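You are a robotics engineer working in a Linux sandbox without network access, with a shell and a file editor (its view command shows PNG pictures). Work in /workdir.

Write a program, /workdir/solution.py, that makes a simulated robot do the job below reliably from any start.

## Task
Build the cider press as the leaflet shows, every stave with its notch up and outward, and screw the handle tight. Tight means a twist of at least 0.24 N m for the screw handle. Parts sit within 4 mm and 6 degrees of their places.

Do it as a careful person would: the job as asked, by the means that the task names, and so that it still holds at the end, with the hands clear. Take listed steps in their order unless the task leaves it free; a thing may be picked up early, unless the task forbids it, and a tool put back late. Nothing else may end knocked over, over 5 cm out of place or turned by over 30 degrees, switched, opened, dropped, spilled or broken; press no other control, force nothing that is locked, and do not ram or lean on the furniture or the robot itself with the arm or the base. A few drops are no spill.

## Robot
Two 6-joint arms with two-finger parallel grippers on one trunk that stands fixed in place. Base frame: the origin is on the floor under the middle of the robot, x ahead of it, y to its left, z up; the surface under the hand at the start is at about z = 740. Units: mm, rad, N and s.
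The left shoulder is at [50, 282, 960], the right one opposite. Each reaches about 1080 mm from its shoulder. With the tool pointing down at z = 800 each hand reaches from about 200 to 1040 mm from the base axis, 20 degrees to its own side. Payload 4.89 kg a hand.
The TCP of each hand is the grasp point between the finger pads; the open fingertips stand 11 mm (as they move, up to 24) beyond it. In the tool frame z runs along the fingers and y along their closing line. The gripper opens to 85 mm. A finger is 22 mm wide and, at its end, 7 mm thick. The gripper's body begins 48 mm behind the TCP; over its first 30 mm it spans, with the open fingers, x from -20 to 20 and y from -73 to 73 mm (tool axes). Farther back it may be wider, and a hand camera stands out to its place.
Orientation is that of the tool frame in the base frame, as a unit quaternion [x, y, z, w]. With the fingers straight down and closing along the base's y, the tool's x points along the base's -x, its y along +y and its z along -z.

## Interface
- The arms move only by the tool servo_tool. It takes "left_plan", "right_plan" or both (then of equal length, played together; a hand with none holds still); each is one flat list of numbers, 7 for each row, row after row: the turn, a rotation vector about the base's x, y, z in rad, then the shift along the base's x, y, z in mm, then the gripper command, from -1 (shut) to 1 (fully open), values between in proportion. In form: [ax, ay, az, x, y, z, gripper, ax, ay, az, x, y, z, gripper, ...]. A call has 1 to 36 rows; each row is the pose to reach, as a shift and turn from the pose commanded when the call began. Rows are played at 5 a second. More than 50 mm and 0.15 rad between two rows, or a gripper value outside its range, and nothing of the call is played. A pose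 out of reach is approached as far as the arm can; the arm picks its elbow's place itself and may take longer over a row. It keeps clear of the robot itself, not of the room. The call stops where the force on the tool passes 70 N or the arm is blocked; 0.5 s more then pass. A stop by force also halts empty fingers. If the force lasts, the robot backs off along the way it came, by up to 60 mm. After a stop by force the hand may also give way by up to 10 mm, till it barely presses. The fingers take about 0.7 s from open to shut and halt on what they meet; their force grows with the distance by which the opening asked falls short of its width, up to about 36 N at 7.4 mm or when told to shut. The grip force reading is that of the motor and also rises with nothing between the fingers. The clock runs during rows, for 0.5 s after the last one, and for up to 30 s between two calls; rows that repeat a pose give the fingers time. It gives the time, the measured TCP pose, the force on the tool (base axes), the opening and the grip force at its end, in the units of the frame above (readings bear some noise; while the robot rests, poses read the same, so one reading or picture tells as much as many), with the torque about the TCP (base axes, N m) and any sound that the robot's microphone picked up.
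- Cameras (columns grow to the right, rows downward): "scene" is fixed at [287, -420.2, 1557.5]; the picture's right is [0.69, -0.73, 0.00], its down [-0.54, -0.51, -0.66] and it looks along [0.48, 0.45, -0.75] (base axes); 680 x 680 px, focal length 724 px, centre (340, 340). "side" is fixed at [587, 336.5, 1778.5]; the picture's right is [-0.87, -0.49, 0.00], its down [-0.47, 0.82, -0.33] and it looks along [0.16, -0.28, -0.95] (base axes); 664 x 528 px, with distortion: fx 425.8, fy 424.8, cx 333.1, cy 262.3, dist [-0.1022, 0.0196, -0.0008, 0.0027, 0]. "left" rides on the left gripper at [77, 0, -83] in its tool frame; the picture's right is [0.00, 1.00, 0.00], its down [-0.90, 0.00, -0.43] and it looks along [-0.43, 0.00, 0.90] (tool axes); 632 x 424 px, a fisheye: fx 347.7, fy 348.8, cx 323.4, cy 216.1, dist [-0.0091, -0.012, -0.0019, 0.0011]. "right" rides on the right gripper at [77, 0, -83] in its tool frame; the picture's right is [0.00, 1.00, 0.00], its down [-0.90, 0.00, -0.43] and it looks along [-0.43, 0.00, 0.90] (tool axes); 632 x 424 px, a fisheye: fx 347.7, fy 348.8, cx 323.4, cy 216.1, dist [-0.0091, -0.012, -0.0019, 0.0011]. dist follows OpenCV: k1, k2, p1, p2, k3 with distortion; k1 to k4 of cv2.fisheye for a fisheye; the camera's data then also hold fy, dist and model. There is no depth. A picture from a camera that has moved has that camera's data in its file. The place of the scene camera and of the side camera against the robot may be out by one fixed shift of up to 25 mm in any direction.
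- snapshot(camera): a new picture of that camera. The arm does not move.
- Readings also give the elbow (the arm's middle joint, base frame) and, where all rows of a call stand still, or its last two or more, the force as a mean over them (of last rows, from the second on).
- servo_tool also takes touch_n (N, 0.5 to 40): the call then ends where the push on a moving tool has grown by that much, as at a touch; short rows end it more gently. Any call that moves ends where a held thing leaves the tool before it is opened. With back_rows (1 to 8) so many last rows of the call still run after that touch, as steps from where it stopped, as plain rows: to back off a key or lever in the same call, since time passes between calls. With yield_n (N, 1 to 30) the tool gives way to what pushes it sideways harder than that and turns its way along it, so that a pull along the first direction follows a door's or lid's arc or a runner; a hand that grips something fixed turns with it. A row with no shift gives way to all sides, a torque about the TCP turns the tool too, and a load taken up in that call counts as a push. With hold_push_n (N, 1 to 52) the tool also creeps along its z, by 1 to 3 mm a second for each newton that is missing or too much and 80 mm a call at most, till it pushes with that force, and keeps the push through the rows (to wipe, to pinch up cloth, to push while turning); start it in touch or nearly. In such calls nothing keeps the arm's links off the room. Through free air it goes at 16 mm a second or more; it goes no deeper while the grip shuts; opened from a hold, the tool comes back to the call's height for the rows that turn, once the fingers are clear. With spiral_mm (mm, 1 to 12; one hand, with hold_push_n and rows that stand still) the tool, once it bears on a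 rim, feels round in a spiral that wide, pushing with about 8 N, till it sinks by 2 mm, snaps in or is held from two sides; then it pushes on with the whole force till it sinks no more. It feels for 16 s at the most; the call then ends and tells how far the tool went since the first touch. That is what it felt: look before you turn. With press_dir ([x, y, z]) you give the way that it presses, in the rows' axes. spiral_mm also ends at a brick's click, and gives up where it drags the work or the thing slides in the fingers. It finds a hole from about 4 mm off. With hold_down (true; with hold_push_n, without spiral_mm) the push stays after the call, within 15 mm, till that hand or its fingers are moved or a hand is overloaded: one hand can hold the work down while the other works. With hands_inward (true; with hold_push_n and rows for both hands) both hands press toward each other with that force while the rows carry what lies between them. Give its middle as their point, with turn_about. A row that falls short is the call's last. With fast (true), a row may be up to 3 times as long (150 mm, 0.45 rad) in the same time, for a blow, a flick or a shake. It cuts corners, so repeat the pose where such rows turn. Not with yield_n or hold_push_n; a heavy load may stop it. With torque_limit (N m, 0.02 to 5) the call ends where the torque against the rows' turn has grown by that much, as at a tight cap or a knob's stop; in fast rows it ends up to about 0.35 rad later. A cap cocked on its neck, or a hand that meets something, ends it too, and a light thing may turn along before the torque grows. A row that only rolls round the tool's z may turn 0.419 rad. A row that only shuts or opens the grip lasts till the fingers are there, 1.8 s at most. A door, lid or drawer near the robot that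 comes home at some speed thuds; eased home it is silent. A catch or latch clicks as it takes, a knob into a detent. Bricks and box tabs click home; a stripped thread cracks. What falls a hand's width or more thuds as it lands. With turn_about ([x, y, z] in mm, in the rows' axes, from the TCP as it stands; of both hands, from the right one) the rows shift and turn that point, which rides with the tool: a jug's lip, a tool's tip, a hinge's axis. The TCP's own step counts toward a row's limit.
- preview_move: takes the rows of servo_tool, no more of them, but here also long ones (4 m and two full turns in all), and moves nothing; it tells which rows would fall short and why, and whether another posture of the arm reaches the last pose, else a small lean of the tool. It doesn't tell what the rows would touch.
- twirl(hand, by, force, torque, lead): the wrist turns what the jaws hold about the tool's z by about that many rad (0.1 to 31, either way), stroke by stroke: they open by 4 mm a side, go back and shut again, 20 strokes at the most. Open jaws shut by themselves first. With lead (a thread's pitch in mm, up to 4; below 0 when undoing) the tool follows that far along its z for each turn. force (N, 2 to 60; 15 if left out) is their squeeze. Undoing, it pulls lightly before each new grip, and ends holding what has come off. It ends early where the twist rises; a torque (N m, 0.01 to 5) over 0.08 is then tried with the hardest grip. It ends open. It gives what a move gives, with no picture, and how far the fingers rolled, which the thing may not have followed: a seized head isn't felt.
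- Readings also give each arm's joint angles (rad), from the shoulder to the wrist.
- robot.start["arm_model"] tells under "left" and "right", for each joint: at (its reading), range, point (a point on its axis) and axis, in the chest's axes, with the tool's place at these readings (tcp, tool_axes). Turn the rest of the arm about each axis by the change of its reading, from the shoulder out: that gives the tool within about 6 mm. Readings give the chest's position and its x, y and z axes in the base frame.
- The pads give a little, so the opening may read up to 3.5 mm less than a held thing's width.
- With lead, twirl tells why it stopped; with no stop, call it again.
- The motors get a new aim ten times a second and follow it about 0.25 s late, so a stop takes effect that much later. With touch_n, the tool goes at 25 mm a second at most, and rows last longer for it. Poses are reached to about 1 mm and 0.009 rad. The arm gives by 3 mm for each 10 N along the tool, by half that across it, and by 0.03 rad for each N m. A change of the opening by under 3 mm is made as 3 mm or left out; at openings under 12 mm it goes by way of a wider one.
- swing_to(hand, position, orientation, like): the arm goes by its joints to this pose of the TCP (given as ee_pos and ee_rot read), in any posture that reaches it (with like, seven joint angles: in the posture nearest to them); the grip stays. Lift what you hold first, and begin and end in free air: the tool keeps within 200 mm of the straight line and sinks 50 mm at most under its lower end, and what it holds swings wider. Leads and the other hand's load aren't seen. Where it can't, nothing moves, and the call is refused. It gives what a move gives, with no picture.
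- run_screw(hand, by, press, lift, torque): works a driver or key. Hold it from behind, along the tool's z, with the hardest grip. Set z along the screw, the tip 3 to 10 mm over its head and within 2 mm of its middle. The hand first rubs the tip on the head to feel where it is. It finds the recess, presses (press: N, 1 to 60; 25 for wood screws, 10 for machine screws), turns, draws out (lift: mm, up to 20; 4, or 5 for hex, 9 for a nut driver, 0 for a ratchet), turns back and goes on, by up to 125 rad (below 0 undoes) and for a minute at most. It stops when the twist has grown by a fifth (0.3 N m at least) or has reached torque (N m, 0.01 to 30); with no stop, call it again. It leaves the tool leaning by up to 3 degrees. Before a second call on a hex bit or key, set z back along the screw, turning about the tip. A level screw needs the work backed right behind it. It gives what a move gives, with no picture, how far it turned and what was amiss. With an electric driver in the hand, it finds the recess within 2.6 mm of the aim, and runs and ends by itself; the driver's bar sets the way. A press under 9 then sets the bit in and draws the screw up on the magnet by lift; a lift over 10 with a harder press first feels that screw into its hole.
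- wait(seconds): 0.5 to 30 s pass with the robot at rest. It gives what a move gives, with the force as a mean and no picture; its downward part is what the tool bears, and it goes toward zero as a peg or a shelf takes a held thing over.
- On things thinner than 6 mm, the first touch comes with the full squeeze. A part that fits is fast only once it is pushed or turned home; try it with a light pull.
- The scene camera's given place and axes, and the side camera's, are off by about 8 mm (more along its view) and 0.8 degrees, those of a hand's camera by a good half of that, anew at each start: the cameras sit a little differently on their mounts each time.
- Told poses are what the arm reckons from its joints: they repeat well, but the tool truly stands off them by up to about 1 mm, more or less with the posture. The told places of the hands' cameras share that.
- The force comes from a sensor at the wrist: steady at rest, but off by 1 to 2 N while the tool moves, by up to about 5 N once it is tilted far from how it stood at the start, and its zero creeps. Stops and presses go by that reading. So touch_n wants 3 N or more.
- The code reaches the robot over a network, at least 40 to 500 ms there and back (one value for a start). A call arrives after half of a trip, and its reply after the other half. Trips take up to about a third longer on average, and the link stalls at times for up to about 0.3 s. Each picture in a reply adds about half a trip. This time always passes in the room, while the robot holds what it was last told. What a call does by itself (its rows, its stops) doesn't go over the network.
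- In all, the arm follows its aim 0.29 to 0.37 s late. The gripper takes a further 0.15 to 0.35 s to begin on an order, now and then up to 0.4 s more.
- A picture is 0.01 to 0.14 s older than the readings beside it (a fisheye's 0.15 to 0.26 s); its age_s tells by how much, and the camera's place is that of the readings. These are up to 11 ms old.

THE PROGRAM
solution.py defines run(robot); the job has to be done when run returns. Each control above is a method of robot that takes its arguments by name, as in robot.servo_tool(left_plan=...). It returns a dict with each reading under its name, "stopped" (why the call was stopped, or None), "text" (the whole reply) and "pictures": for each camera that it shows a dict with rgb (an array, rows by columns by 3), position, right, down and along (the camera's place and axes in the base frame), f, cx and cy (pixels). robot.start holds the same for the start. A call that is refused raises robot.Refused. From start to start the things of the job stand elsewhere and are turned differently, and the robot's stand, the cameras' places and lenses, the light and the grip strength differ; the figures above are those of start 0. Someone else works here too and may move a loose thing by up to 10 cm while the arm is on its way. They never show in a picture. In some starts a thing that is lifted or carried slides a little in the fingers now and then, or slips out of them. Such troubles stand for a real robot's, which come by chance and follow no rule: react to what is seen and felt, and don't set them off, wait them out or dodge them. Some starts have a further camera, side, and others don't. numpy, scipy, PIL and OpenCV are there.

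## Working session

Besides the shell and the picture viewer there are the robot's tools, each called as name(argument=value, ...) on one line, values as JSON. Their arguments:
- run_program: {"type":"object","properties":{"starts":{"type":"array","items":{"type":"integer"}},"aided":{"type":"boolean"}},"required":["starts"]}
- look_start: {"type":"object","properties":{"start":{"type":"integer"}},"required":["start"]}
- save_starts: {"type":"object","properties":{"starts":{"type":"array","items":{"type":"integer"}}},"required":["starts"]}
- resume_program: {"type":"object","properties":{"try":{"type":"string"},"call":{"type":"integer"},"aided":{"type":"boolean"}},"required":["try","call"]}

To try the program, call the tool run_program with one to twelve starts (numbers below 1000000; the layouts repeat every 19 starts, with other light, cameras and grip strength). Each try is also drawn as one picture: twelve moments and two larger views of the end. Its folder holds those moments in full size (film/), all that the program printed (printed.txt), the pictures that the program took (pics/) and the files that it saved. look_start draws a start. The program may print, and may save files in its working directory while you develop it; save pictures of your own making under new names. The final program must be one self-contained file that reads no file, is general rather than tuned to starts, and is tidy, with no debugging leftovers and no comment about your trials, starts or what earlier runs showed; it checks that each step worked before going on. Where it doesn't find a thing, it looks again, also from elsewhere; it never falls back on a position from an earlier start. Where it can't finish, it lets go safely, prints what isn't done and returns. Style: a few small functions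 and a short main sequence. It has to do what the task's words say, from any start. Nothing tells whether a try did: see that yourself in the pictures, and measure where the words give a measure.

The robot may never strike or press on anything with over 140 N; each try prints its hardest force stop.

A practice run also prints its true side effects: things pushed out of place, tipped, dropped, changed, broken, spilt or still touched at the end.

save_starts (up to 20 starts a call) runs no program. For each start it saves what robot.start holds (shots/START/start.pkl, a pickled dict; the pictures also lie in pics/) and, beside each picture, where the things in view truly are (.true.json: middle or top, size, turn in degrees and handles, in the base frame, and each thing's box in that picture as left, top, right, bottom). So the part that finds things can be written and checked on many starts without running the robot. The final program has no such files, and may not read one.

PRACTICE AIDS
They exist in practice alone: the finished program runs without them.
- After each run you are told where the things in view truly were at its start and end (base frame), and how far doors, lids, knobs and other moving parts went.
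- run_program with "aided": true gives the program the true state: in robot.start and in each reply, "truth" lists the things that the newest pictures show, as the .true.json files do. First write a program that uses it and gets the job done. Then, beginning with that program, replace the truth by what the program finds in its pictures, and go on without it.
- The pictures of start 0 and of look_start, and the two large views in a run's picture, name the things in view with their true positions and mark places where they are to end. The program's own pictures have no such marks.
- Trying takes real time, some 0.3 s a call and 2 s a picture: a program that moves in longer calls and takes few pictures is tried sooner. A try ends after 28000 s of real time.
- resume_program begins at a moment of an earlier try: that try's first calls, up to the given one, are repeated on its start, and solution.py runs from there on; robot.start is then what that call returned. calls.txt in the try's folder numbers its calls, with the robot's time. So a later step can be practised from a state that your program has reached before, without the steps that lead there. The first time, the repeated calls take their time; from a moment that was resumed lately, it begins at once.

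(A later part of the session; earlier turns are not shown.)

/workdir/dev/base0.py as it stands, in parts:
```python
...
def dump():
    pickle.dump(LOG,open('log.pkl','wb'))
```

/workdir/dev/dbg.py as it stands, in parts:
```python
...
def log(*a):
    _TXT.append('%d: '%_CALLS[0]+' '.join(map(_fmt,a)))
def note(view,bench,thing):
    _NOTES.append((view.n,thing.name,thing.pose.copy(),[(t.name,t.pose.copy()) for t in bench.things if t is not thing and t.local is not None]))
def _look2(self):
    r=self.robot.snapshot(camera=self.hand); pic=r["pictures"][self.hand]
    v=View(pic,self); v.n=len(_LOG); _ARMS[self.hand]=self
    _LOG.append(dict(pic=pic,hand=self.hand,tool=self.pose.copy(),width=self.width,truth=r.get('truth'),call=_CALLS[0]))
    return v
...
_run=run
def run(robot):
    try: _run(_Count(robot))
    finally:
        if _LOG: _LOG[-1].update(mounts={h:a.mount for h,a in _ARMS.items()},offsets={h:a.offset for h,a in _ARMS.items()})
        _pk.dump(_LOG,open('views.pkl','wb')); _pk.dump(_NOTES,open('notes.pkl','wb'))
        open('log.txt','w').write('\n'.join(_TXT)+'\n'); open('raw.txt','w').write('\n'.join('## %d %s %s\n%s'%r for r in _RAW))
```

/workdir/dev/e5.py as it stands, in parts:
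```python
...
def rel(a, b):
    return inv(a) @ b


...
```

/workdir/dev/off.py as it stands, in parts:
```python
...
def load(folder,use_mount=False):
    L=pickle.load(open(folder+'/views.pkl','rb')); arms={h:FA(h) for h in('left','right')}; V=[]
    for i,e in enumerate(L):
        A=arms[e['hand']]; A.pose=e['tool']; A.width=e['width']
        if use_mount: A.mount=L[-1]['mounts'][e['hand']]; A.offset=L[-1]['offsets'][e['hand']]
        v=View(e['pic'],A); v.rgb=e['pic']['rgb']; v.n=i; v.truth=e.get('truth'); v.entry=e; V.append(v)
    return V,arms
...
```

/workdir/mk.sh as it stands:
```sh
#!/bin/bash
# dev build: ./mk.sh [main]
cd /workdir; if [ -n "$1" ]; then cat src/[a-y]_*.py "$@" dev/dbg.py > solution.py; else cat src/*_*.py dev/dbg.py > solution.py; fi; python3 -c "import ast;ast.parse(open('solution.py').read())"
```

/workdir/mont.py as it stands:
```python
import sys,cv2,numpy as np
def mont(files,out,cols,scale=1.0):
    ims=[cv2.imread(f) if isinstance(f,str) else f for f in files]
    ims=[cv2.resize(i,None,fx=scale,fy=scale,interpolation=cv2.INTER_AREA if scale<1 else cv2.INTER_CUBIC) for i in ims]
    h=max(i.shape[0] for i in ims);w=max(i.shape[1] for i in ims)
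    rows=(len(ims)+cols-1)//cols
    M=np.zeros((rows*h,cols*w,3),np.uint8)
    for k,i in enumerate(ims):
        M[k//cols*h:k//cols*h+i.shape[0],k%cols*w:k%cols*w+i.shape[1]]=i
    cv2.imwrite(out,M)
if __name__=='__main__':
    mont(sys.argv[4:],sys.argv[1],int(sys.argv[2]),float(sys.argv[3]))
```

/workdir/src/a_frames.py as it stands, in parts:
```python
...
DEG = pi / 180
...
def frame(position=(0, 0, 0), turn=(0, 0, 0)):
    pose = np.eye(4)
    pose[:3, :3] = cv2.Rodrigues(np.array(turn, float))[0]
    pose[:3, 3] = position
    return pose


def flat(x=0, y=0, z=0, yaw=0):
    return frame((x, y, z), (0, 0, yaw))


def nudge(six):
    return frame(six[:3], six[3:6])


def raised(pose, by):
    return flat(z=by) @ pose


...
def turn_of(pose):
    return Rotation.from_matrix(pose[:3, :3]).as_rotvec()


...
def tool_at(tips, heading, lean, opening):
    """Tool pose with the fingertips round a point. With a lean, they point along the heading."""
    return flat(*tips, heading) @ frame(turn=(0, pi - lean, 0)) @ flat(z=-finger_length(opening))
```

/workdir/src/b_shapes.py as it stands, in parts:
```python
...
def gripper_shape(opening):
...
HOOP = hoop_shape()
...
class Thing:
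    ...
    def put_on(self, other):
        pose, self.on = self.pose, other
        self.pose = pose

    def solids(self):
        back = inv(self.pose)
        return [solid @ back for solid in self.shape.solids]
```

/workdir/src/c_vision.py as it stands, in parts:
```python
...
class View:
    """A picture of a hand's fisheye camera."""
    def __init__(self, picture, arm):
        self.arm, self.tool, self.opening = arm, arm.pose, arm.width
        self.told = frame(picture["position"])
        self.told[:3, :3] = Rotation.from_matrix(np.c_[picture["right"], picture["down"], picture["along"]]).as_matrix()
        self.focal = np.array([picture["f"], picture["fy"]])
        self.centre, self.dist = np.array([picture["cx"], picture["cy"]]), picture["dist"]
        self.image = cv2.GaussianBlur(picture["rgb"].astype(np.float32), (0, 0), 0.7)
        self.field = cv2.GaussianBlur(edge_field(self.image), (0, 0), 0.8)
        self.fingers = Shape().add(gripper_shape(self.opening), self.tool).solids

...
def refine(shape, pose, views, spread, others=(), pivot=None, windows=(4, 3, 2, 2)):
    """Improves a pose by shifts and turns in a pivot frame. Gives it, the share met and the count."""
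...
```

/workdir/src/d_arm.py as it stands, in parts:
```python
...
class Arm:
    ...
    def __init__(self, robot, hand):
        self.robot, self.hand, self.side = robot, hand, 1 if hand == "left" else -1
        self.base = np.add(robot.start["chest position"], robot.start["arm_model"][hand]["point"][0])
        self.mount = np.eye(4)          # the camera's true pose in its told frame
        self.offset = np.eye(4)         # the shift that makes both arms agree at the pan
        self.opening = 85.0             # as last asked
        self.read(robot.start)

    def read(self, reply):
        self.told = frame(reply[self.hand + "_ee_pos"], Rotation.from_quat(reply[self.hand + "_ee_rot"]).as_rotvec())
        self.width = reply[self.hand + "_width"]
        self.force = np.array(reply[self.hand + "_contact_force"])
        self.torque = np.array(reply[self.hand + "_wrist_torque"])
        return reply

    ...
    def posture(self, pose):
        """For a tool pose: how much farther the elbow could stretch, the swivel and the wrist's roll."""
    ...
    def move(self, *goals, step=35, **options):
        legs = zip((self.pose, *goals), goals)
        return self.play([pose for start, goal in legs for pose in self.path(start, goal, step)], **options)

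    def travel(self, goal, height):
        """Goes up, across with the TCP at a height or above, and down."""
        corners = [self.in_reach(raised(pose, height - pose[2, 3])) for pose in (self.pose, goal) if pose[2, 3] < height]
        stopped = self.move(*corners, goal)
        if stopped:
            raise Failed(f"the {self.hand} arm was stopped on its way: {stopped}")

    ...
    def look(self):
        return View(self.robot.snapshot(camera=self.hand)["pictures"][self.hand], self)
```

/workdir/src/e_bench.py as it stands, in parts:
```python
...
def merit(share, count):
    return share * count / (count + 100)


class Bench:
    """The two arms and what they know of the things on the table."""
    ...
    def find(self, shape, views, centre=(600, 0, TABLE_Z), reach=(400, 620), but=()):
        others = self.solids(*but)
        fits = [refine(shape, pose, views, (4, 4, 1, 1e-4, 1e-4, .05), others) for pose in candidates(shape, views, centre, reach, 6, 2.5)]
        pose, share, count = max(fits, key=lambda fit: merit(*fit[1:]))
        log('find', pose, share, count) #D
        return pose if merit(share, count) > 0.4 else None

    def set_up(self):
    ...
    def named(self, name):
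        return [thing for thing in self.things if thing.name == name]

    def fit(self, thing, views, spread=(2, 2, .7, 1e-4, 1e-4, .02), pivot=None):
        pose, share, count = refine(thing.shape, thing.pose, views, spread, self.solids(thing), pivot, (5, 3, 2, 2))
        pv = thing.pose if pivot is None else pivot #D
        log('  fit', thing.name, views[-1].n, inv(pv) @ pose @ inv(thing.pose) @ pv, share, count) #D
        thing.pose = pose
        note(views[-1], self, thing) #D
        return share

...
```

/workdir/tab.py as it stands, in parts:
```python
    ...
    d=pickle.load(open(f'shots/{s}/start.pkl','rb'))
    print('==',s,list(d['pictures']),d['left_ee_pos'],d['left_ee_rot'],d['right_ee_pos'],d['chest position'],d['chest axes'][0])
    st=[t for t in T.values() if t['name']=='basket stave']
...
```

View /workdir/v/a.png

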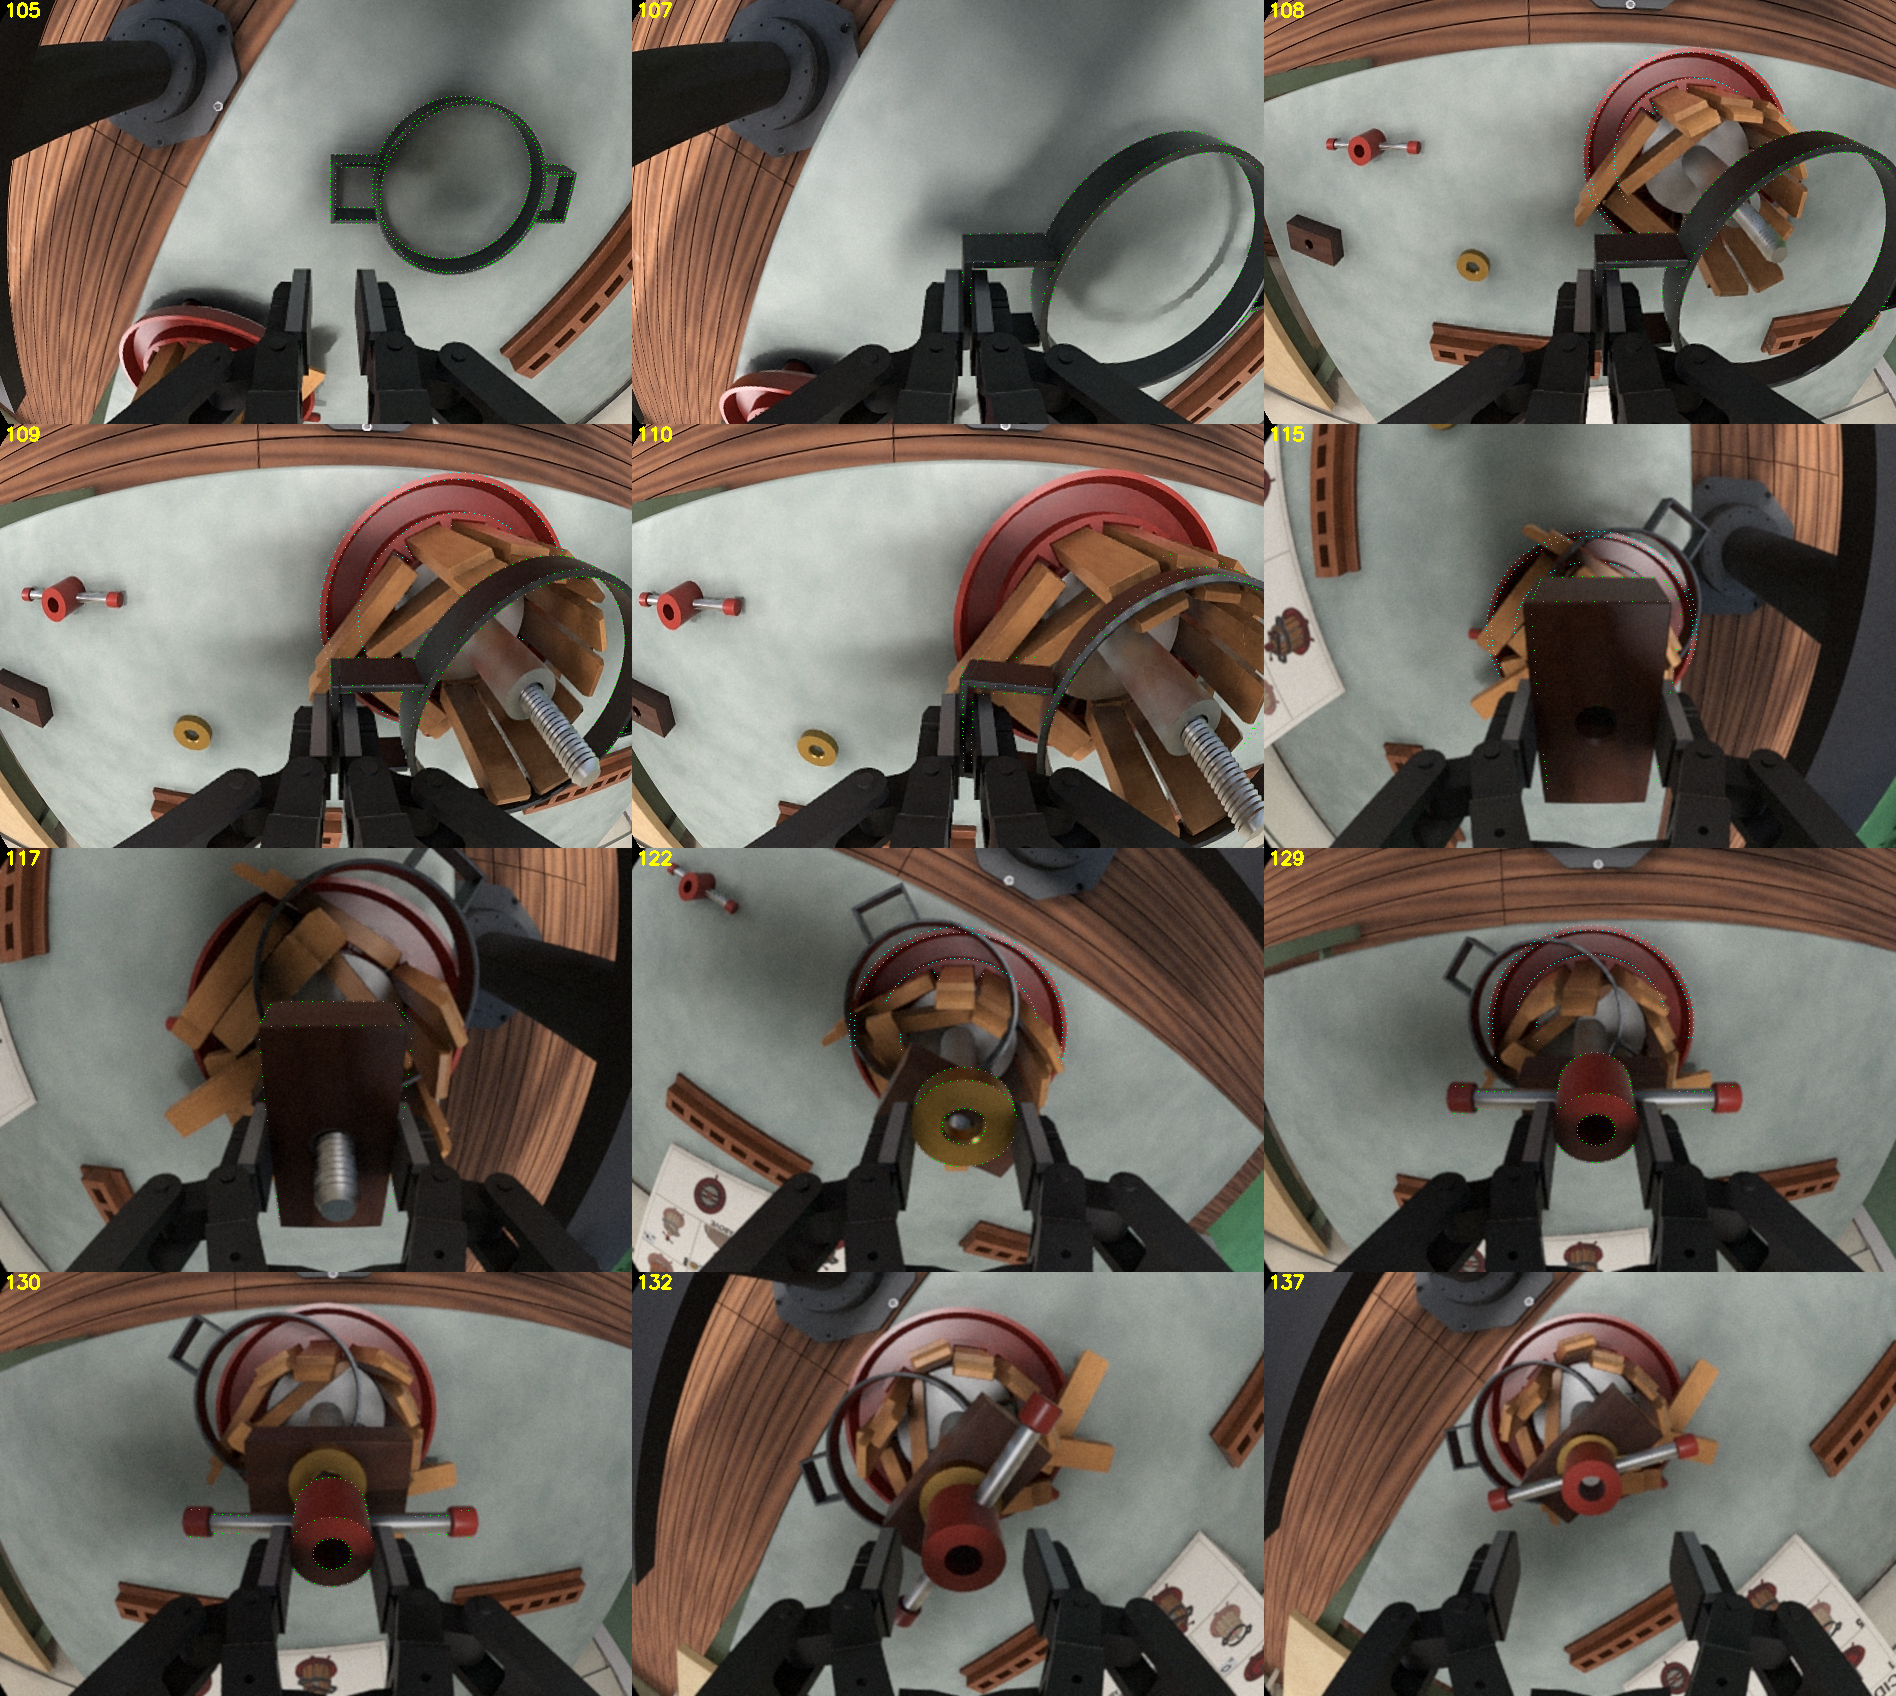

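```bash
cd /workdir && for s in 1 2 3; do grep -A20 "== hoop" runs/007_start$s/log.txt | cut -c1-200; done;  python3 dev/show.py 007_start2 2 2 250,80,632,424 107 108 109 110
```

```text
288: == hoop left 56.94 [95.5 -0.0 26.9|-127.3 127.3 0.0]
290:   fit hoop 105 [1.1 -1.6 0.6|0.0 -0.0 0.1] 0.78 494
292:   fit hoop 106 [-0.0 0.1 -0.1|0.0 0.0 -0.1] 0.66 320
293: down None [0.2 0.2 0.2|-0.1 0.1 -0.4] (-0.40 -0.20 0.20) 17.90 [391.4 419.7 741.3|0.0 0.0 11.2]
294: shut 2.90 (-1.50 0.60 1.80) (-0.22 -0.10 -0.14)
295: lifted None 3.20 (-0.10 0.10 -3.90) (0.07 -0.33 -0.01)
296:   coarse [0.0 -1.0 -0.0|1.1 -0.0 0.0]
296:   coarse [0.0 0.0 -0.0|-0.0 -0.6 -0.0]
296:   fit hoop 107 [-0.6 0.3 1.2|-0.3 -0.1 -0.2] 0.87 182
296:   in hand [0.8 0.2 -2.6|0.1 -0.8 0.2]
298:   fit hoop 108 [0.7 1.6 0.5|-0.3 -0.1 -0.2] 0.75 186
298:   fit pan 108 [-0.9 0.4 0.3|-0.0 0.0 -0.0] 0.63 173
300:   fit hoop 109 [0.2 -0.2 0.4|0.1 0.2 0.1] 0.76 181
300:   fit pan 109 [0.9 -0.2 -0.0|-0.0 0.0 -0.0] 0.57 176
301: over [0.5 0.3 24.7|0.2 -0.2 0.1] (-0.60 -0.60 -3.10)
302: inserted STOP8 [-0.3 -0.9 -1.5|-0.2 0.1 0.2] (0.20 0.50 0.60) (-0.12 -0.14 -0.01)
303:   fit hoop 110 [-0.1 -0.1 -0.3|-0.3 -0.4 0.2] 0.76 119
303:   seen at [-0.3 -0.5 -0.6|0.2 0.4 0.1]
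304: open 16.00 (-1.40 -0.30 0.10)
306:   fit pan 111 [-0.3 -0.1 -0.1|0.0 0.0 -0.1] 0.64 157
306:   fit hoop 111 [-0.5 -0.1 -0.4|0.4 -0.1 0.0] 0.18 278
288: == hoop left 58.90 [95.5 -0.0 26.9|-127.3 127.3 0.0]
290:   fit hoop 105 [0.3 0.8 -0.5|-0.0 0.0 0.0] 0.75 496
292:   fit hoop 106 [0.3 0.3 -0.2|0.0 0.0 -0.2] 0.79 323
293: down None [-0.4 -0.3 -0.2|-0.2 -0.1 -0.0] (0.40 0.00 0.60) 18.00 [532.3 241.3 741.0|0.0 0.0 -146.5]
294: shut 2.70 (0.70 -0.10 0.10) (0.02 0.20 -0.05)
295: lifted None 3.10 (-0.20 0.20 -3.60) (-0.15 0.25 -0.03)
296:   coarse [0.0 -1.5 0.0|1.1 0.0 0.0]
296:   coarse [-0.0 0.0 0.0|-0.0 0.0 -0.0]
296:   fit hoop 107 [-0.3 0.3 0.7|-0.4 0.2 -0.2] 0.87 195
296:   in hand [1.3 -0.0 -1.9|-0.2 -0.7 0.2]
298:   fit hoop 108 [0.8 1.2 0.8|0.3 0.0 0.3] 0.87 196
298:   fit pan 108 [-0.5 1.1 0.0|0.0 -0.0 -1.0] 0.76 199
300:   fit hoop 109 [-0.1 -0.1 0.1|-0.9 -0.1 -0.2] 0.88 184
300:   fit pan 109 [0.3 -1.1 0.1|0.0 -0.0 1.2] 0.87 164
301: over [-0.5 0.8 26.6|0.3 0.4 -0.0] (0.50 0.10 0.90)
302: inserted None [-0.0 1.1 -1.1|0.1 0.5 -0.5] (0.30 -1.00 6.30) (0.59 -0.24 -0.07)
303:   fit hoop 110 [-0.6 0.4 -0.5|0.6 0.0 -0.7] 0.33 141
303:   seen at [-0.2 0.5 -1.6|0.1 -0.1 0.2]
304: open 16.00 (0.90 -0.80 0.40)
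306:   fit pan 111 [0.5 0.1 0.5|0.0 -0.0 -1.3] 0.69 162
306:   fit hoop 111 [-0.3 -0.4 0.5|-0.2 1.5 0.1] 0.23 271
289: == hoop right 58.33 [95.5 0.0 26.9|127.3 127.3 -0.0]
291:   fit hoop 105 [-2.2 -2.9 -3.3|0.0 -0.0 0.2] 0.78 496
293:   fit hoop 106 [-0.4 0.1 -0.5|-0.0 0.0 0.1] 0.72 345
294: down None [0.6 0.2 -0.4|-0.1 -0.1 -0.1] (-0.30 0.70 0.70) 18.00 [385.4 352.3 740.2|-0.0 0.0 176.3]
295: shut 3.20 (-0.30 0.70 0.90) (-0.28 -0.04 -0.09)
296: lifted None 3.60 (-0.10 -0.30 -3.40) (-0.05 0.23 -0.02)
297:   coarse [0.0 0.0 0.0|-0.0 0.0 0.0]
297:   coarse [-1.0 -0.0 1.0|0.0 -0.6 0.0]
297:   fit hoop 107 [-0.4 0.6 -0.5|-0.4 -0.2 -0.1] 0.45 196
297:   in hand [0.7 -0.6 -0.2|-0.2 -0.4 0.1]
299:   fit hoop 108 [-0.1 -0.9 0.1|-0.0 -1.9 -0.1] 0.30 210
299:   fit pan 108 [-1.1 1.4 -0.1|-0.0 0.0 -0.2] 0.76 187
301:   fit hoop 109 [-0.1 0.2 -0.1|0.1 0.0 0.0] 0.20 188
301:   fit pan 109 [1.3 0.8 -0.4|0.0 0.0 -0.0] 0.82 147
302: over [-0.3 0.5 25.0|0.2 -0.1 0.1] (-0.30 0.00 -1.10)
303: inserted STOP8 [1.0 0.2 8.2|0.1 0.0 -0.4] (-0.10 0.60 1.00) (-0.08 -0.13 -0.02)
304: inserted STOP3 [0.1 0.0 8.0|0.1 0.0 -0.3] (0.10 0.60 1.70) (-0.09 -0.20 0.00)
305: inserted STOP3 [1.1 -0.0 7.6|0.0 -0.1 -0.0] (-0.10 1.10 2.30) (-0.09 -0.20 0.01)
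306:   fit hoop 110 [0.2 0.3 -0.8|0.0 0.2 -0.1] 0.21 152
306:   seen at [1.4 -0.1 8.4|0.2 -0.1 0.1]
307: open 15.90 (-0.40 0.40 0.50)
```

View /workdir/v/a.png

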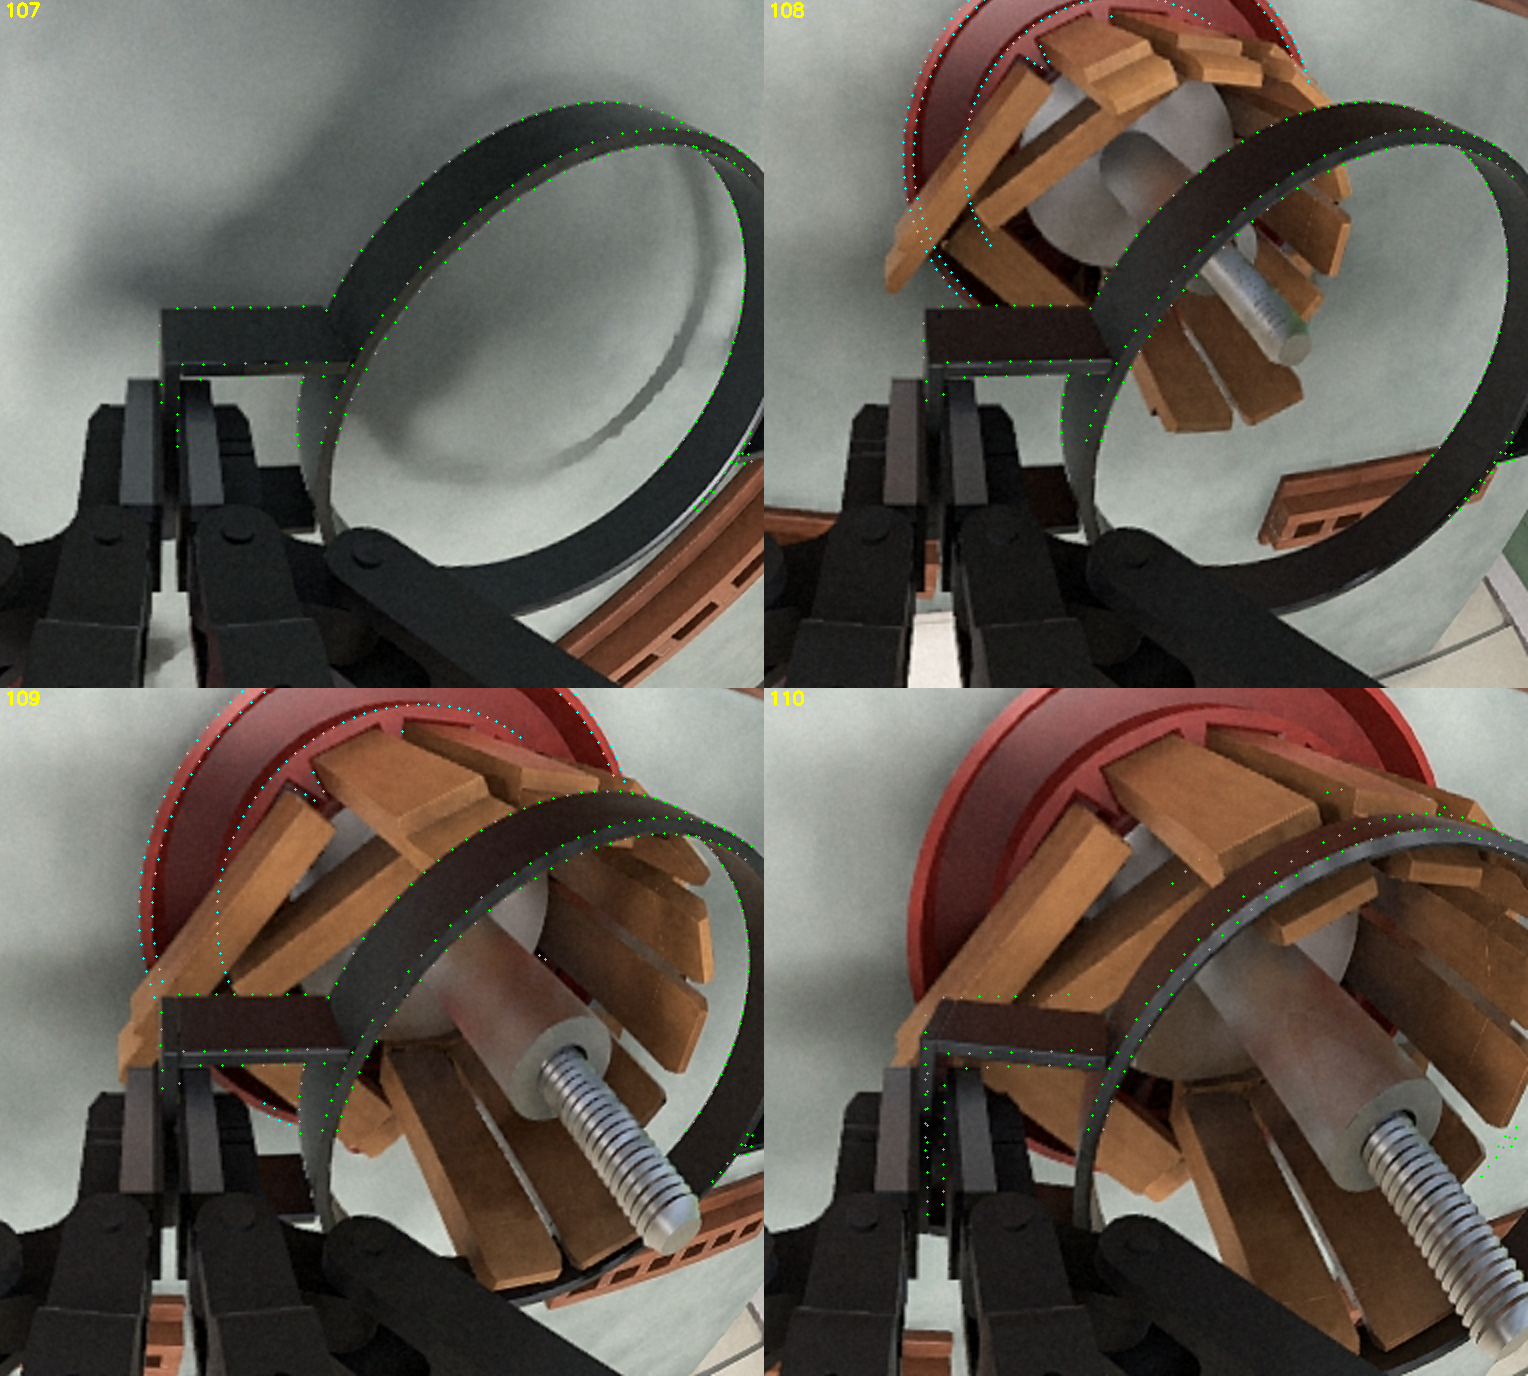

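```bash
cd /workdir && python3 dev/show.py 007_start3 2 2 0,80,382,424 106 107 108 109; grep -h "finger_force: [23]" runs/007_start{1,2,3}/raw.txt | awk '{print int($2)}' | sort | uniq -c; for s in 1 2 3; do grep "finger_force: [1-4][0-9]" runs/007_start$s/raw.txt | awk '{s+=$2;n++}END{print s/n}'; done
```

```text
     68 21
     39 22
      8 26
      5 28
      1 29
     72 32
     41 33
      1 34
      2 36
     86 37
     32 38
32.1805
37.6168
21.2919
```

View /workdir/v/a.png

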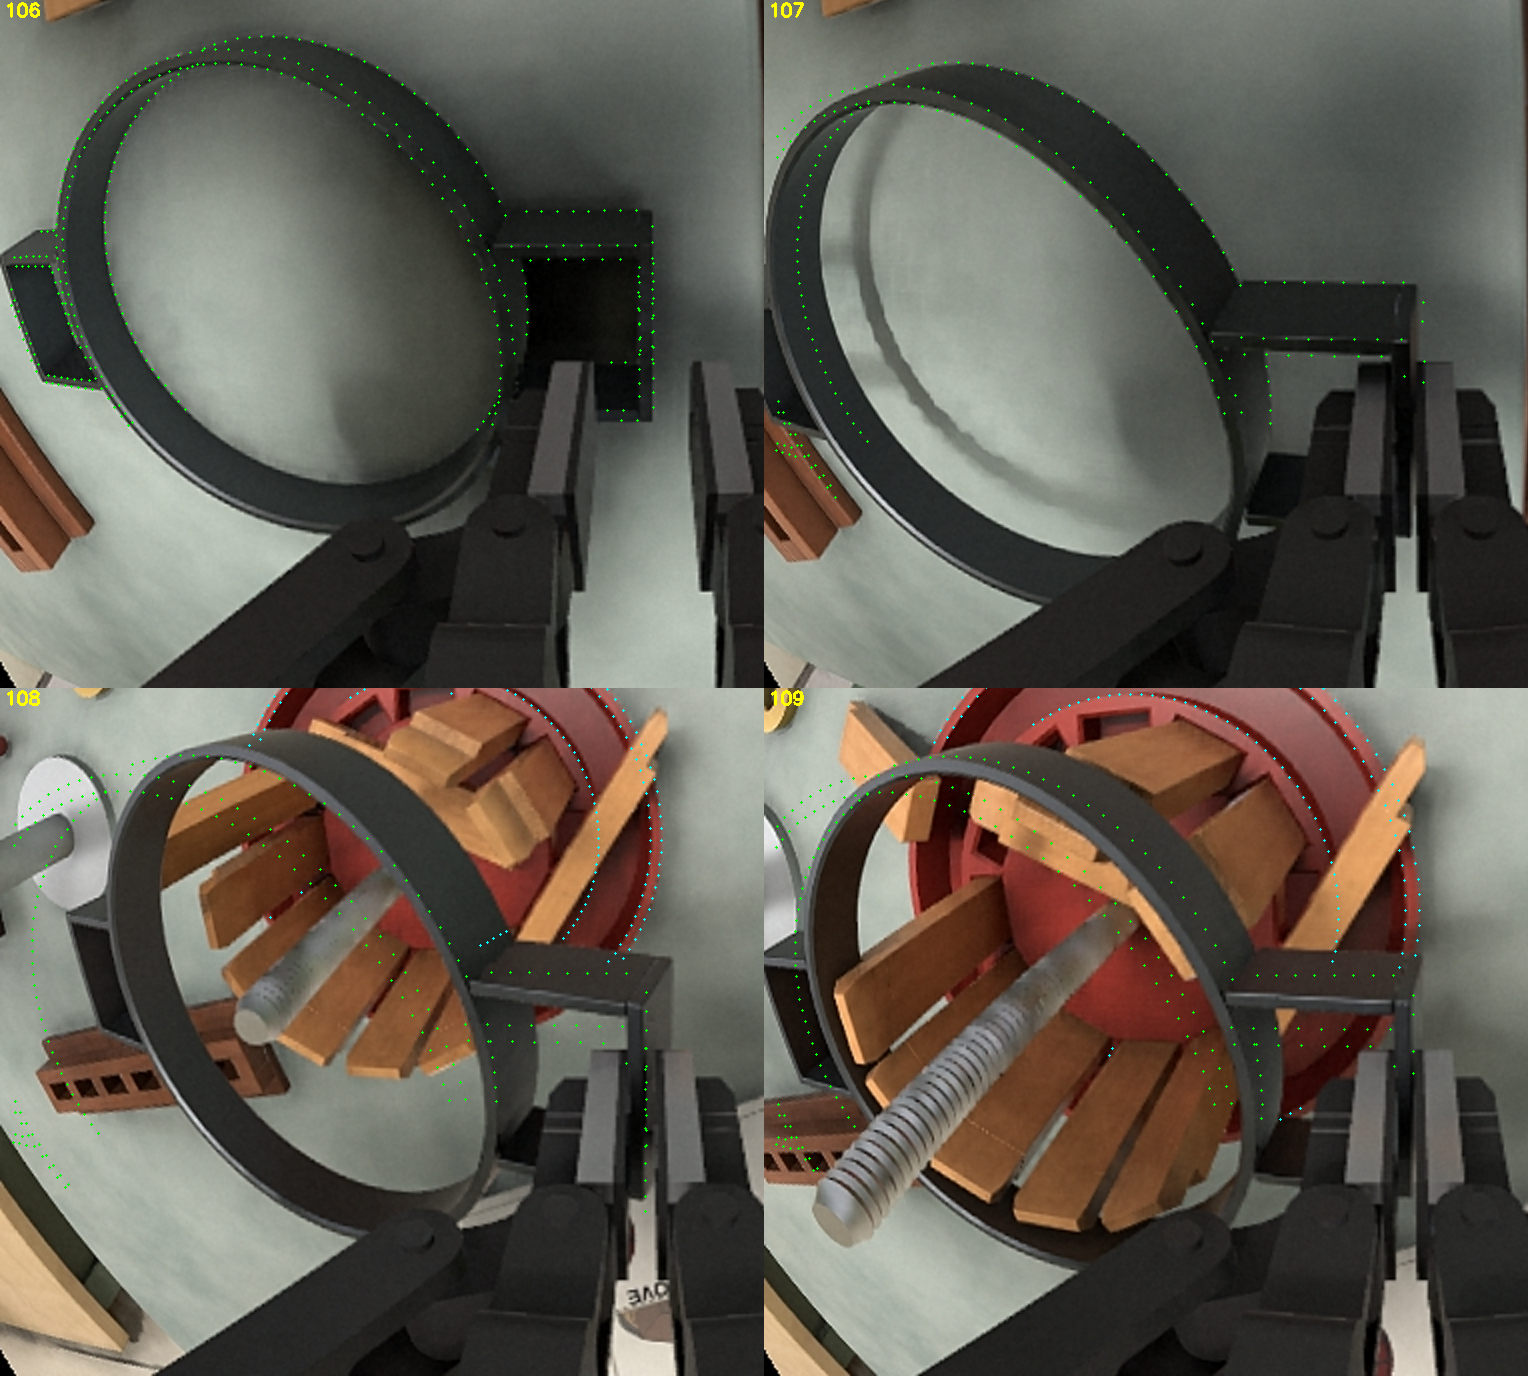

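```bash
cd /workdir && python3 - <<'EOF'
exec(open('/workdir/dev/off.py').read())
for s in (1,2,3):
    V,arms=load(f'runs/007_start{s}',True)
    out=[]
    for v in V[14:49]:
        m=inv(v.tool)@v.arm.offset@v.told
        out.append(np.r_[m[:3,3]-[77,0,-83],turn_of(frame(turn=turn_of(inv(V[0].tool)@V[0].told)).T@frame(turn=turn_of(m)))/DEG,v.entry['pic'].get('age_s',0)])
    out=np.array(out); print(s); print(out[7:21]); print(out.std(0))
EOF
head -30 runs/007_start2/calls.txt
```

```text
1
[[-1.26  0.33 -0.22 -0.07 -0.03  0.    0.2 ]
 [-1.49  0.12 -0.5  -0.1  -0.07  0.05  0.18]
 [-1.5   0.53 -0.28 -0.09 -0.07  0.06  0.18]
 [-0.53 -1.18 -0.72  0.01 -0.07  0.07  0.2 ]
 [-0.7  -1.19 -1.02 -0.13 -0.04  0.04  0.17]
 [-0.63 -1.54 -0.82 -0.03 -0.01  0.06  0.19]
 [-0.16 -1.14 -1.41 -0.03 -0.02  0.06  0.19]
 [-1.18  0.36 -0.51 -0.1  -0.04  0.03  0.18]
 [-1.35  0.14 -0.42 -0.08  0.02  0.02  0.18]
 [-1.63  0.87 -0.39 -0.07 -0.14 -0.    0.2 ]
 [-0.02 -1.31 -1.19 -0.03 -0.02  0.06  0.2 ]
 [ 0.31 -1.04 -1.13 -0.1   0.06  0.    0.19]
 [ 0.18 -0.96 -0.95 -0.08 -0.03 -0.04  0.17]
 [ 0.03 -0.73 -0.79 -0.07 -0.05 -0.03  0.2 ]]
[0.76 0.73 0.34 0.04 0.06 0.05 0.01]
2
[[-0.02  1.12 -0.92  0.06 -0.02  0.08  0.19]
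 [-0.05  0.97 -0.76 -0.    0.05  0.1   0.18]
 [-0.12  0.84 -0.95  0.11  0.06  0.14  0.18]
 [ 0.68 -0.2  -1.48  0.22 -0.07  0.13  0.19]
 [ 0.74 -0.23 -1.27  0.12  0.    0.1   0.19]
 [ 0.68 -0.3  -0.93  0.05  0.03  0.12  0.19]
 [ 0.57 -0.5  -1.21  0.07  0.01  0.14  0.19]
 [-0.85 -1.2  -0.54  0.03 -0.06 -0.05  0.19]
 [-0.65 -0.89 -0.96  0.11 -0.16  0.02  0.2 ]
 [-0.75 -1.22 -0.64 -0.06 -0.14  0.06  0.2 ]
 [-1.52 -0.69 -0.48 -0.05 -0.05  0.03  0.2 ]
 [-1.31 -0.25 -0.62  0.02 -0.03 -0.03  0.19]
 [-1.51 -0.3  -0.15 -0.06 -0.06  0.08  0.2 ]
 [-1.54 -0.56 -0.37 -0.04 -0.01 -0.04  0.18]]
[0.65 0.86 0.29 0.07 0.06 0.05 0.02]
3
[[-0.23 -0.67  0.22  0.    0.15  0.14  0.24]
 [-0.2  -0.69 -0.05  0.13  0.09  0.22  0.25]
 [-0.53 -0.65  0.08  0.13  0.16  0.15  0.23]
 [ 0.23 -0.49 -0.43  0.08 -0.02  0.16  0.24]
 [-0.13 -0.29 -0.24  0.03 -0.01  0.21  0.24]
 [ 0.21 -0.75 -0.49  0.03  0.04  0.16  0.26]
 [ 0.18 -0.63 -0.37  0.    0.04  0.16  0.24]
 [-0.58 -0.71 -0.44  0.11  0.05  0.19  0.23]
 [-0.28 -0.48 -0.03  0.12  0.04  0.24  0.26]
 [-0.62 -0.35 -0.15  0.08  0.03  0.31  0.25]
 [ 0.28 -0.43 -0.07 -0.01  0.13  0.15  0.23]
 [ 0.44 -0.13 -0.4  -0.   -0.05  0.2   0.24]
 [ 0.43 -0.01 -0.32 -0.03 -0.07  0.19  0.24]
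 [ 0.43 -0.32 -0.22 -0.02 -0.07  0.19  0.26]]
[0.53 0.41 0.27 0.07 0.07 0.06 0.02]
1 2.5 s servo_tool
2 4.6 s servo_tool
3 4.7 s snapshot
4 7.3 s servo_tool
5 7.4 s snapshot
6 9.8 s servo_tool
7 9.9 s snapshot
8 13.7 s servo_tool
9 16.6 s servo_tool
10 16.7 s snapshot
11 19.3 s servo_tool
12 19.4 s snapshot
13 21.8 s servo_tool
14 21.9 s snapshot
15 26.1 s servo_tool
16 26.2 s snapshot
17 31.0 s servo_tool
18 31.3 s snapshot
19 34.1 s servo_tool
20 34.2 s snapshot
21 39.0 s servo_tool
22 39.1 s snapshot
23 45.2 s servo_tool
24 50.6 s servo_tool
25 50.7 s snapshot
26 55.7 s servo_tool
27 56.0 s snapshot
28 58.9 s servo_tool
29 59.0 s snapshot
30 63.8 s servo_tool
```

```bash
cd /workdir && python3 - <<'EOF'
exec(open('/workdir/dev/off.py').read())
for s in (1,2,3):
    V,arms=load(f'runs/007_start{s}',True)
    for h in arms:
        A=[];b=[];P=[]
        for v in V[14:]:
            if v.arm.hand!=h: continue
            m=inv(v.tool)@v.arm.offset@v.told
            A.append(np.c_[v.tool[:3,:3].T,np.eye(3)]); b.append(m[:3,3]-[77,0,-83]); P.append(v.tool[:3,3])
        A=np.vstack(A); b=np.concatenate(b); x=np.linalg.lstsq(A,b,rcond=None)[0]
        print(s,h,x,'res',(b-A@x).reshape(-1,3).std(0),'raw',b.reshape(-1,3).std(0),arms[h].offset[:3,3])
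V,arms=load(f'runs/007_start1',True)
print({k:v for k,v in V[30].entry['pic'].items() if k!='rgb'})
EOF
grep -E "^## |right_ee_pos|right_ee_rot" runs/007_start2/raw.txt | sed -n '88,130p' | paste - - - | cut -c1-150
```

```text
1 left [-0.28  1.    0.14 -0.13  0.   -0.17] res [0.18 0.21 0.21] raw [0.63 0.66 0.27] [ 0.48 -1.52  0.19]
1 right [ 0.35 -1.07  0.96 -0.11 -0.03  0.07] res [0.18 0.21 0.21] raw [0.81 0.64 0.29] [ 0.   0.  -1.3]
2 left [-1.09 -0.12  0.   -0.19 -0.   -0.2 ] res [0.17 0.18 0.18] raw [0.47 0.89 0.26] [ 1.78  0.13 -0.68]
2 right [ 1.13  0.21  1.08 -0.08 -0.05  0.19] res [0.17 0.19 0.19] raw [0.62 0.78 0.26] [ 0.    0.   -2.74]
3 left [-0.55 -0.49  0.18 -0.1   0.05  0.01] res [0.17 0.2  0.16] raw [0.39 0.57 0.2 ] [ 0.34  1.38 -0.07]
3 right [ 0.52  0.49  0.44 -0.14 -0.04 -0.13] res [0.2  0.2  0.26] raw [0.52 0.45 0.35] [ 0.    0.   -0.74]
{'position': array([595.1,  12.5, 957. ]), 'right': array([ 1.  , -0.02,  0.  ]), 'down': array([-0.02, -0.7 ,  0.71]), 'along': array([-0.02, -0.71, -0.7 ]), 'f': 347.7, 'cx': 323.4, 'cy': 216.1, 'fy': 348.8, 'dist': array([-0.01, -0.01, -0.  ,  0.  ]), 'model': 'fisheye', 'age_s': 0.197}
## 51 servo_tool {}	right_ee_pos: [449.8, -469.8, 1083.9]	right_ee_rot: [-0.002, 1.0, 0.001, 0.001]
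## 52 servo_tool {}	right_ee_pos: [764.3, -126.0, 979.9]	right_ee_rot: [0.732, 0.659, -0.131, 0.115]
## 54 servo_tool {}	right_ee_pos: [762.3, -141.5, 901.0]	right_ee_rot: [0.733, 0.658, -0.127, 0.117]
## 56 servo_tool {'touch_n': 6}	right_ee_pos: [761.8, -141.9, 872.2]	right_ee_rot: [0.732, 0.659, -0.133, 0.114]
## 57 servo_tool {}	right_ee_pos: [761.8, -141.9, 871.9]	right_ee_rot: [0.732, 0.659, -0.133, 0.114]
## 58 servo_tool {}	right_ee_pos: [761.6, -141.7, 907.4]	right_ee_rot: [0.732, 0.659, -0.133, 0.114]
## 60 servo_tool {}	right_ee_pos: [590.4, -45.6, 1076.7]	right_ee_rot: [-0.531, 0.829, 0.097, 0.147]
## 61 servo_tool {}	right_ee_pos: [471.1, 21.8, 1010.9]	right_ee_rot: [0.984, -0.017, -0.18, -0.005]
## 63 servo_tool {}	right_ee_pos: [471.5, 20.6, 908.5]	right_ee_rot: [0.984, -0.014, -0.175, -0.002]
## 65 servo_tool {}	right_ee_pos: [470.0, 20.5, 907.3]	right_ee_rot: [0.984, -0.019, -0.175, -0.003]
## 66 servo_tool {'touch_n': 7}	right_ee_pos: [469.3, 20.2, 885.9]	right_ee_rot: [0.984, -0.018, -0.175, -0.003]
## 68 servo_tool {}	right_ee_pos: [469.3, 20.2, 885.9]	right_ee_rot: [0.984, -0.018, -0.175, -0.003]
## 69 servo_tool {}	right_ee_pos: [485.0, 19.8, 927.9]	right_ee_rot: [0.984, -0.018, -0.175, -0.003]
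## 71 servo_tool {}	right_ee_pos: [755.7, -203.8, 979.1]	right_ee_rot: [-0.659, 0.732, 0.117, 0.128]
## 73 servo_tool {}		
```

```bash
cd /workdir && python3 - <<'EOF'
import pickle,numpy as np
L=pickle.load(open('runs/007_start2/views.pkl','rb')); p=L[30]['pic']; print(p['position'],p['right'],p['down'],p['along'])
d=pickle.load(open('shots/3/start.pkl','rb')); print(d['left_ee_rot'],d['left_ee_pos'],d['left_joint angles'], d.keys())
s=open('src/c_vision.py').read()
s=s.replace('''        self.arm, self.tool, self.opening = arm, arm.pose, arm.width
        self.told = frame(picture["position"])
        self.told[:3, :3] = Rotation.from_matrix(np.c_[picture["right"], picture["down"], picture["along"]]).as_matrix()
''','''        self.arm, self.told = arm, arm.told
''').replace("gripper_shape(self.opening), self.tool)","gripper_shape(arm.width), arm.pose)")
open('src/c_vision.py','w').write(s)
s=open('src/d_arm.py').read()
s=s.replace('''        self.mount = np.eye(4)          # the camera's true pose in its told frame
''','').replace('''        self.read(robot.start)
''','''        picture = self.read(robot.start)["pictures"][hand]
        axes = Rotation.from_matrix(np.c_[picture["right"], picture["down"], picture["along"]])
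        self.mount = inv(self.told) @ frame(picture["position"], axes.as_rotvec())
''').replace('''        return View(self.robot.snapshot(camera=self.hand)["pictures"][self.hand], self)''','''        return View(self.read(self.robot.snapshot(camera=self.hand))["pictures"][self.hand], self)''')
open('src/d_arm.py','w').write(s)
s=open('dev/dbg.py').read()
s=s.replace('r=self.robot.snapshot(camera=self.hand);','r=self.read(self.robot.snapshot(camera=self.hand));').replace("tool=self.pose.copy(),","tool=self.pose.copy(),told=self.told.copy(),")
open('dev/dbg.py','w').write(s)
s=open('dev/off.py').read()
s=s.replace("A.pose=e['tool'];","A.pose=e['tool']; A.told=e.get('told');")
s=s.replace("        if use_mount:","""        if A.told is None:
            p=e['pic']; A.told=frame(p['position'],Rotation.from_matrix(np.c_[p['right'],p['down'],p['along']]).as_rotvec())
        if use_mount:""").replace("v.n=i;","v.n=i; v.tool=e['tool'];")
open('dev/off.py','w').write(s)
s=open('dev/e5.py').read()
open('dev/e5lib.py','w').write(s[:s.index('def run(robot)')])
EOF
cat > dev/e6.py <<'EOF'
def wide(bench, arm, thing, view, n=40):
    rng = np.random.default_rng(0)
    pivot = arm.pose @ flat(z=15); others = bench.solids(thing)
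    spread = np.array((2, .7, 2, .08, .08, .02))
    best = max((refine(thing.shape, pivot @ nudge(k * spread) @ inv(pivot) @ thing.pose, [view], spread, others, pivot, (10, 6, 3, 2)) for k in [0] + list(rng.normal(size=(n, 6)))), key=lambda f: merit(*f[1:]))
    thing.pose = best[0]; note(view, bench, thing)
    return best[1]


def run(robot):
    bench = Bench(robot)
    bench.set_up()
    arm = bench.arms[0]; hoop = bench.named('hoop')[0]
    # small moves
    rng = np.random.default_rng(1); out = []
    arm.travel(tool_at((500, 250, 1000), 1.0, .35, 8), 1000)
    for k in range(60):
        size = (0.5, 1, 2, 10)[k % 4] if k < 40 else 0
        d = rng.normal(size=3) * size if size else np.array([0, 0, 10. * (-1) ** (k // 2)])
        p0 = arm.pose
        n = 2
        rows = [[0, 0, 0, *(d * min(1, (i + 1) / n)), 0] for i in range(n + (k % 3))]
        arm.read(robot.servo_tool(left_plan=np.ravel(rows).tolist())); p1 = arm.pose
        arm.read(robot.wait(seconds=1.0)); p2 = arm.pose
        out.append((d, p0, p1, p2))
    _pk.dump(out, open('moves.pkl', 'wb'))
    grips = dict(K=(tool_at((95.5, 0, 1), pi / 2, 0, 3), 18), C=(tool_at((77, 0, 1.5), pi, 0, 43), 60), C30=(tool_at((75, 0, 7), pi, 30 * DEG, 43), 60),
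                 A2=(tool_at((80.5, 0, 2), pi / 2, 0, 33), 50), A9=(tool_at((80.5, 0, 9), pi / 2, 0, 33), 50), B=(tool_at((81, 20, 1), pi, 0, 3), 18))
    for name, (grip, opening) in grips.items():
        hoop.pose = max((hoop.pose @ flat(yaw=a) for a in (0, pi)), key=lambda p: -abs(arm.posture(p @ grip)[2]))
        arm.opening = opening
        arm.travel(raised(hoop.pose @ grip, 130), 900)
        view = arm.look()
        pose = bench.find(HOOP, [view], hoop.pose[:3, 3], (130, 130), [hoop])
        hoop.pose = max((pose @ flat(yaw=a) for a in (0, pi)), key=lambda p: -abs(arm.posture(p @ grip)[2]))
        arm.move(raised(hoop.pose @ grip, 35))
        view = arm.look()
        if bench.fit(hoop, [view]) < 0.5:
            arm.move(raised(arm.pose, 100))
            hoop.pose = bench.find(HOOP, [arm.look()], hoop.pose[:3, 3], (130, 130), [hoop])
            hoop.pose = max((hoop.pose @ flat(yaw=a) for a in (0, pi)), key=lambda p: -abs(arm.posture(p @ grip)[2]))
            arm.move(raised(hoop.pose @ grip, 35)); bench.fit(hoop, [arm.look()])
        home = hoop.pose
        stop = arm.move(hoop.pose @ grip, step=5, touch_n=6)
        log('==', name, stop, rel(hoop.pose @ grip, arm.pose), arm.grip(0))
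        hoop.put_on(arm); down = arm.pose
        arm.move(raised(arm.pose, 50), step=5)
        log(name, 'lift', wide(bench, arm, hoop, arm.look()), grip @ hoop.local, arm.width)
        arm.move(raised(down, 200), flat(60, -100, 200) @ down, raised(down, 200), raised(down, 60), step=15)
        log(name, 'slow', wide(bench, arm, hoop, arm.look()), grip @ hoop.local, arm.width)
        arm.move(raised(down, 200), flat(60, -100, 200) @ down, raised(down, 200), raised(down, 60))
        log(name, 'fast', wide(bench, arm, hoop, arm.look()), grip @ hoop.local, arm.width)
        robot.wait(seconds=15)
        log(name, 'wait', wide(bench, arm, hoop, arm.look()), grip @ hoop.local, arm.width)
        arm.move(raised(down, 3), step=5)
        arm.grip(opening); hoop.on = None; hoop.local = home
        arm.move(raised(arm.pose, 60), step=10)
EOF
./mk.sh dev/e5lib.py dev/e6.py
```

```text
[ 747.1 -286.8  960.3] [-0.9938  0.1111  0.001 ] [0.0787 0.697  0.7128] [ 0.0786  0.7084 -0.7014]
[0.0, 1.0, -0.001, 0.0] [608.7, 280.0, 1022.4] [0.01, 0.176, 0.0, 1.688, 1.866, 1.569, 0.009] dict_keys(['stopped', 'text', 'time_s', 'left_ee_pos', 'left_ee_rot', 'left_contact_force', 'left_wrist_torque', 'left_width', 'left_finger_force', 'left_joint angles', 'left_elbow', 'right_ee_pos', 'right_ee_rot', 'right_contact_force', 'right_wrist_torque', 'right_width', 'right_finger_force', 'right_joint angles', 'right_elbow', 'chest position', 'chest axes', 'pictures', 'arm_model'])
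```

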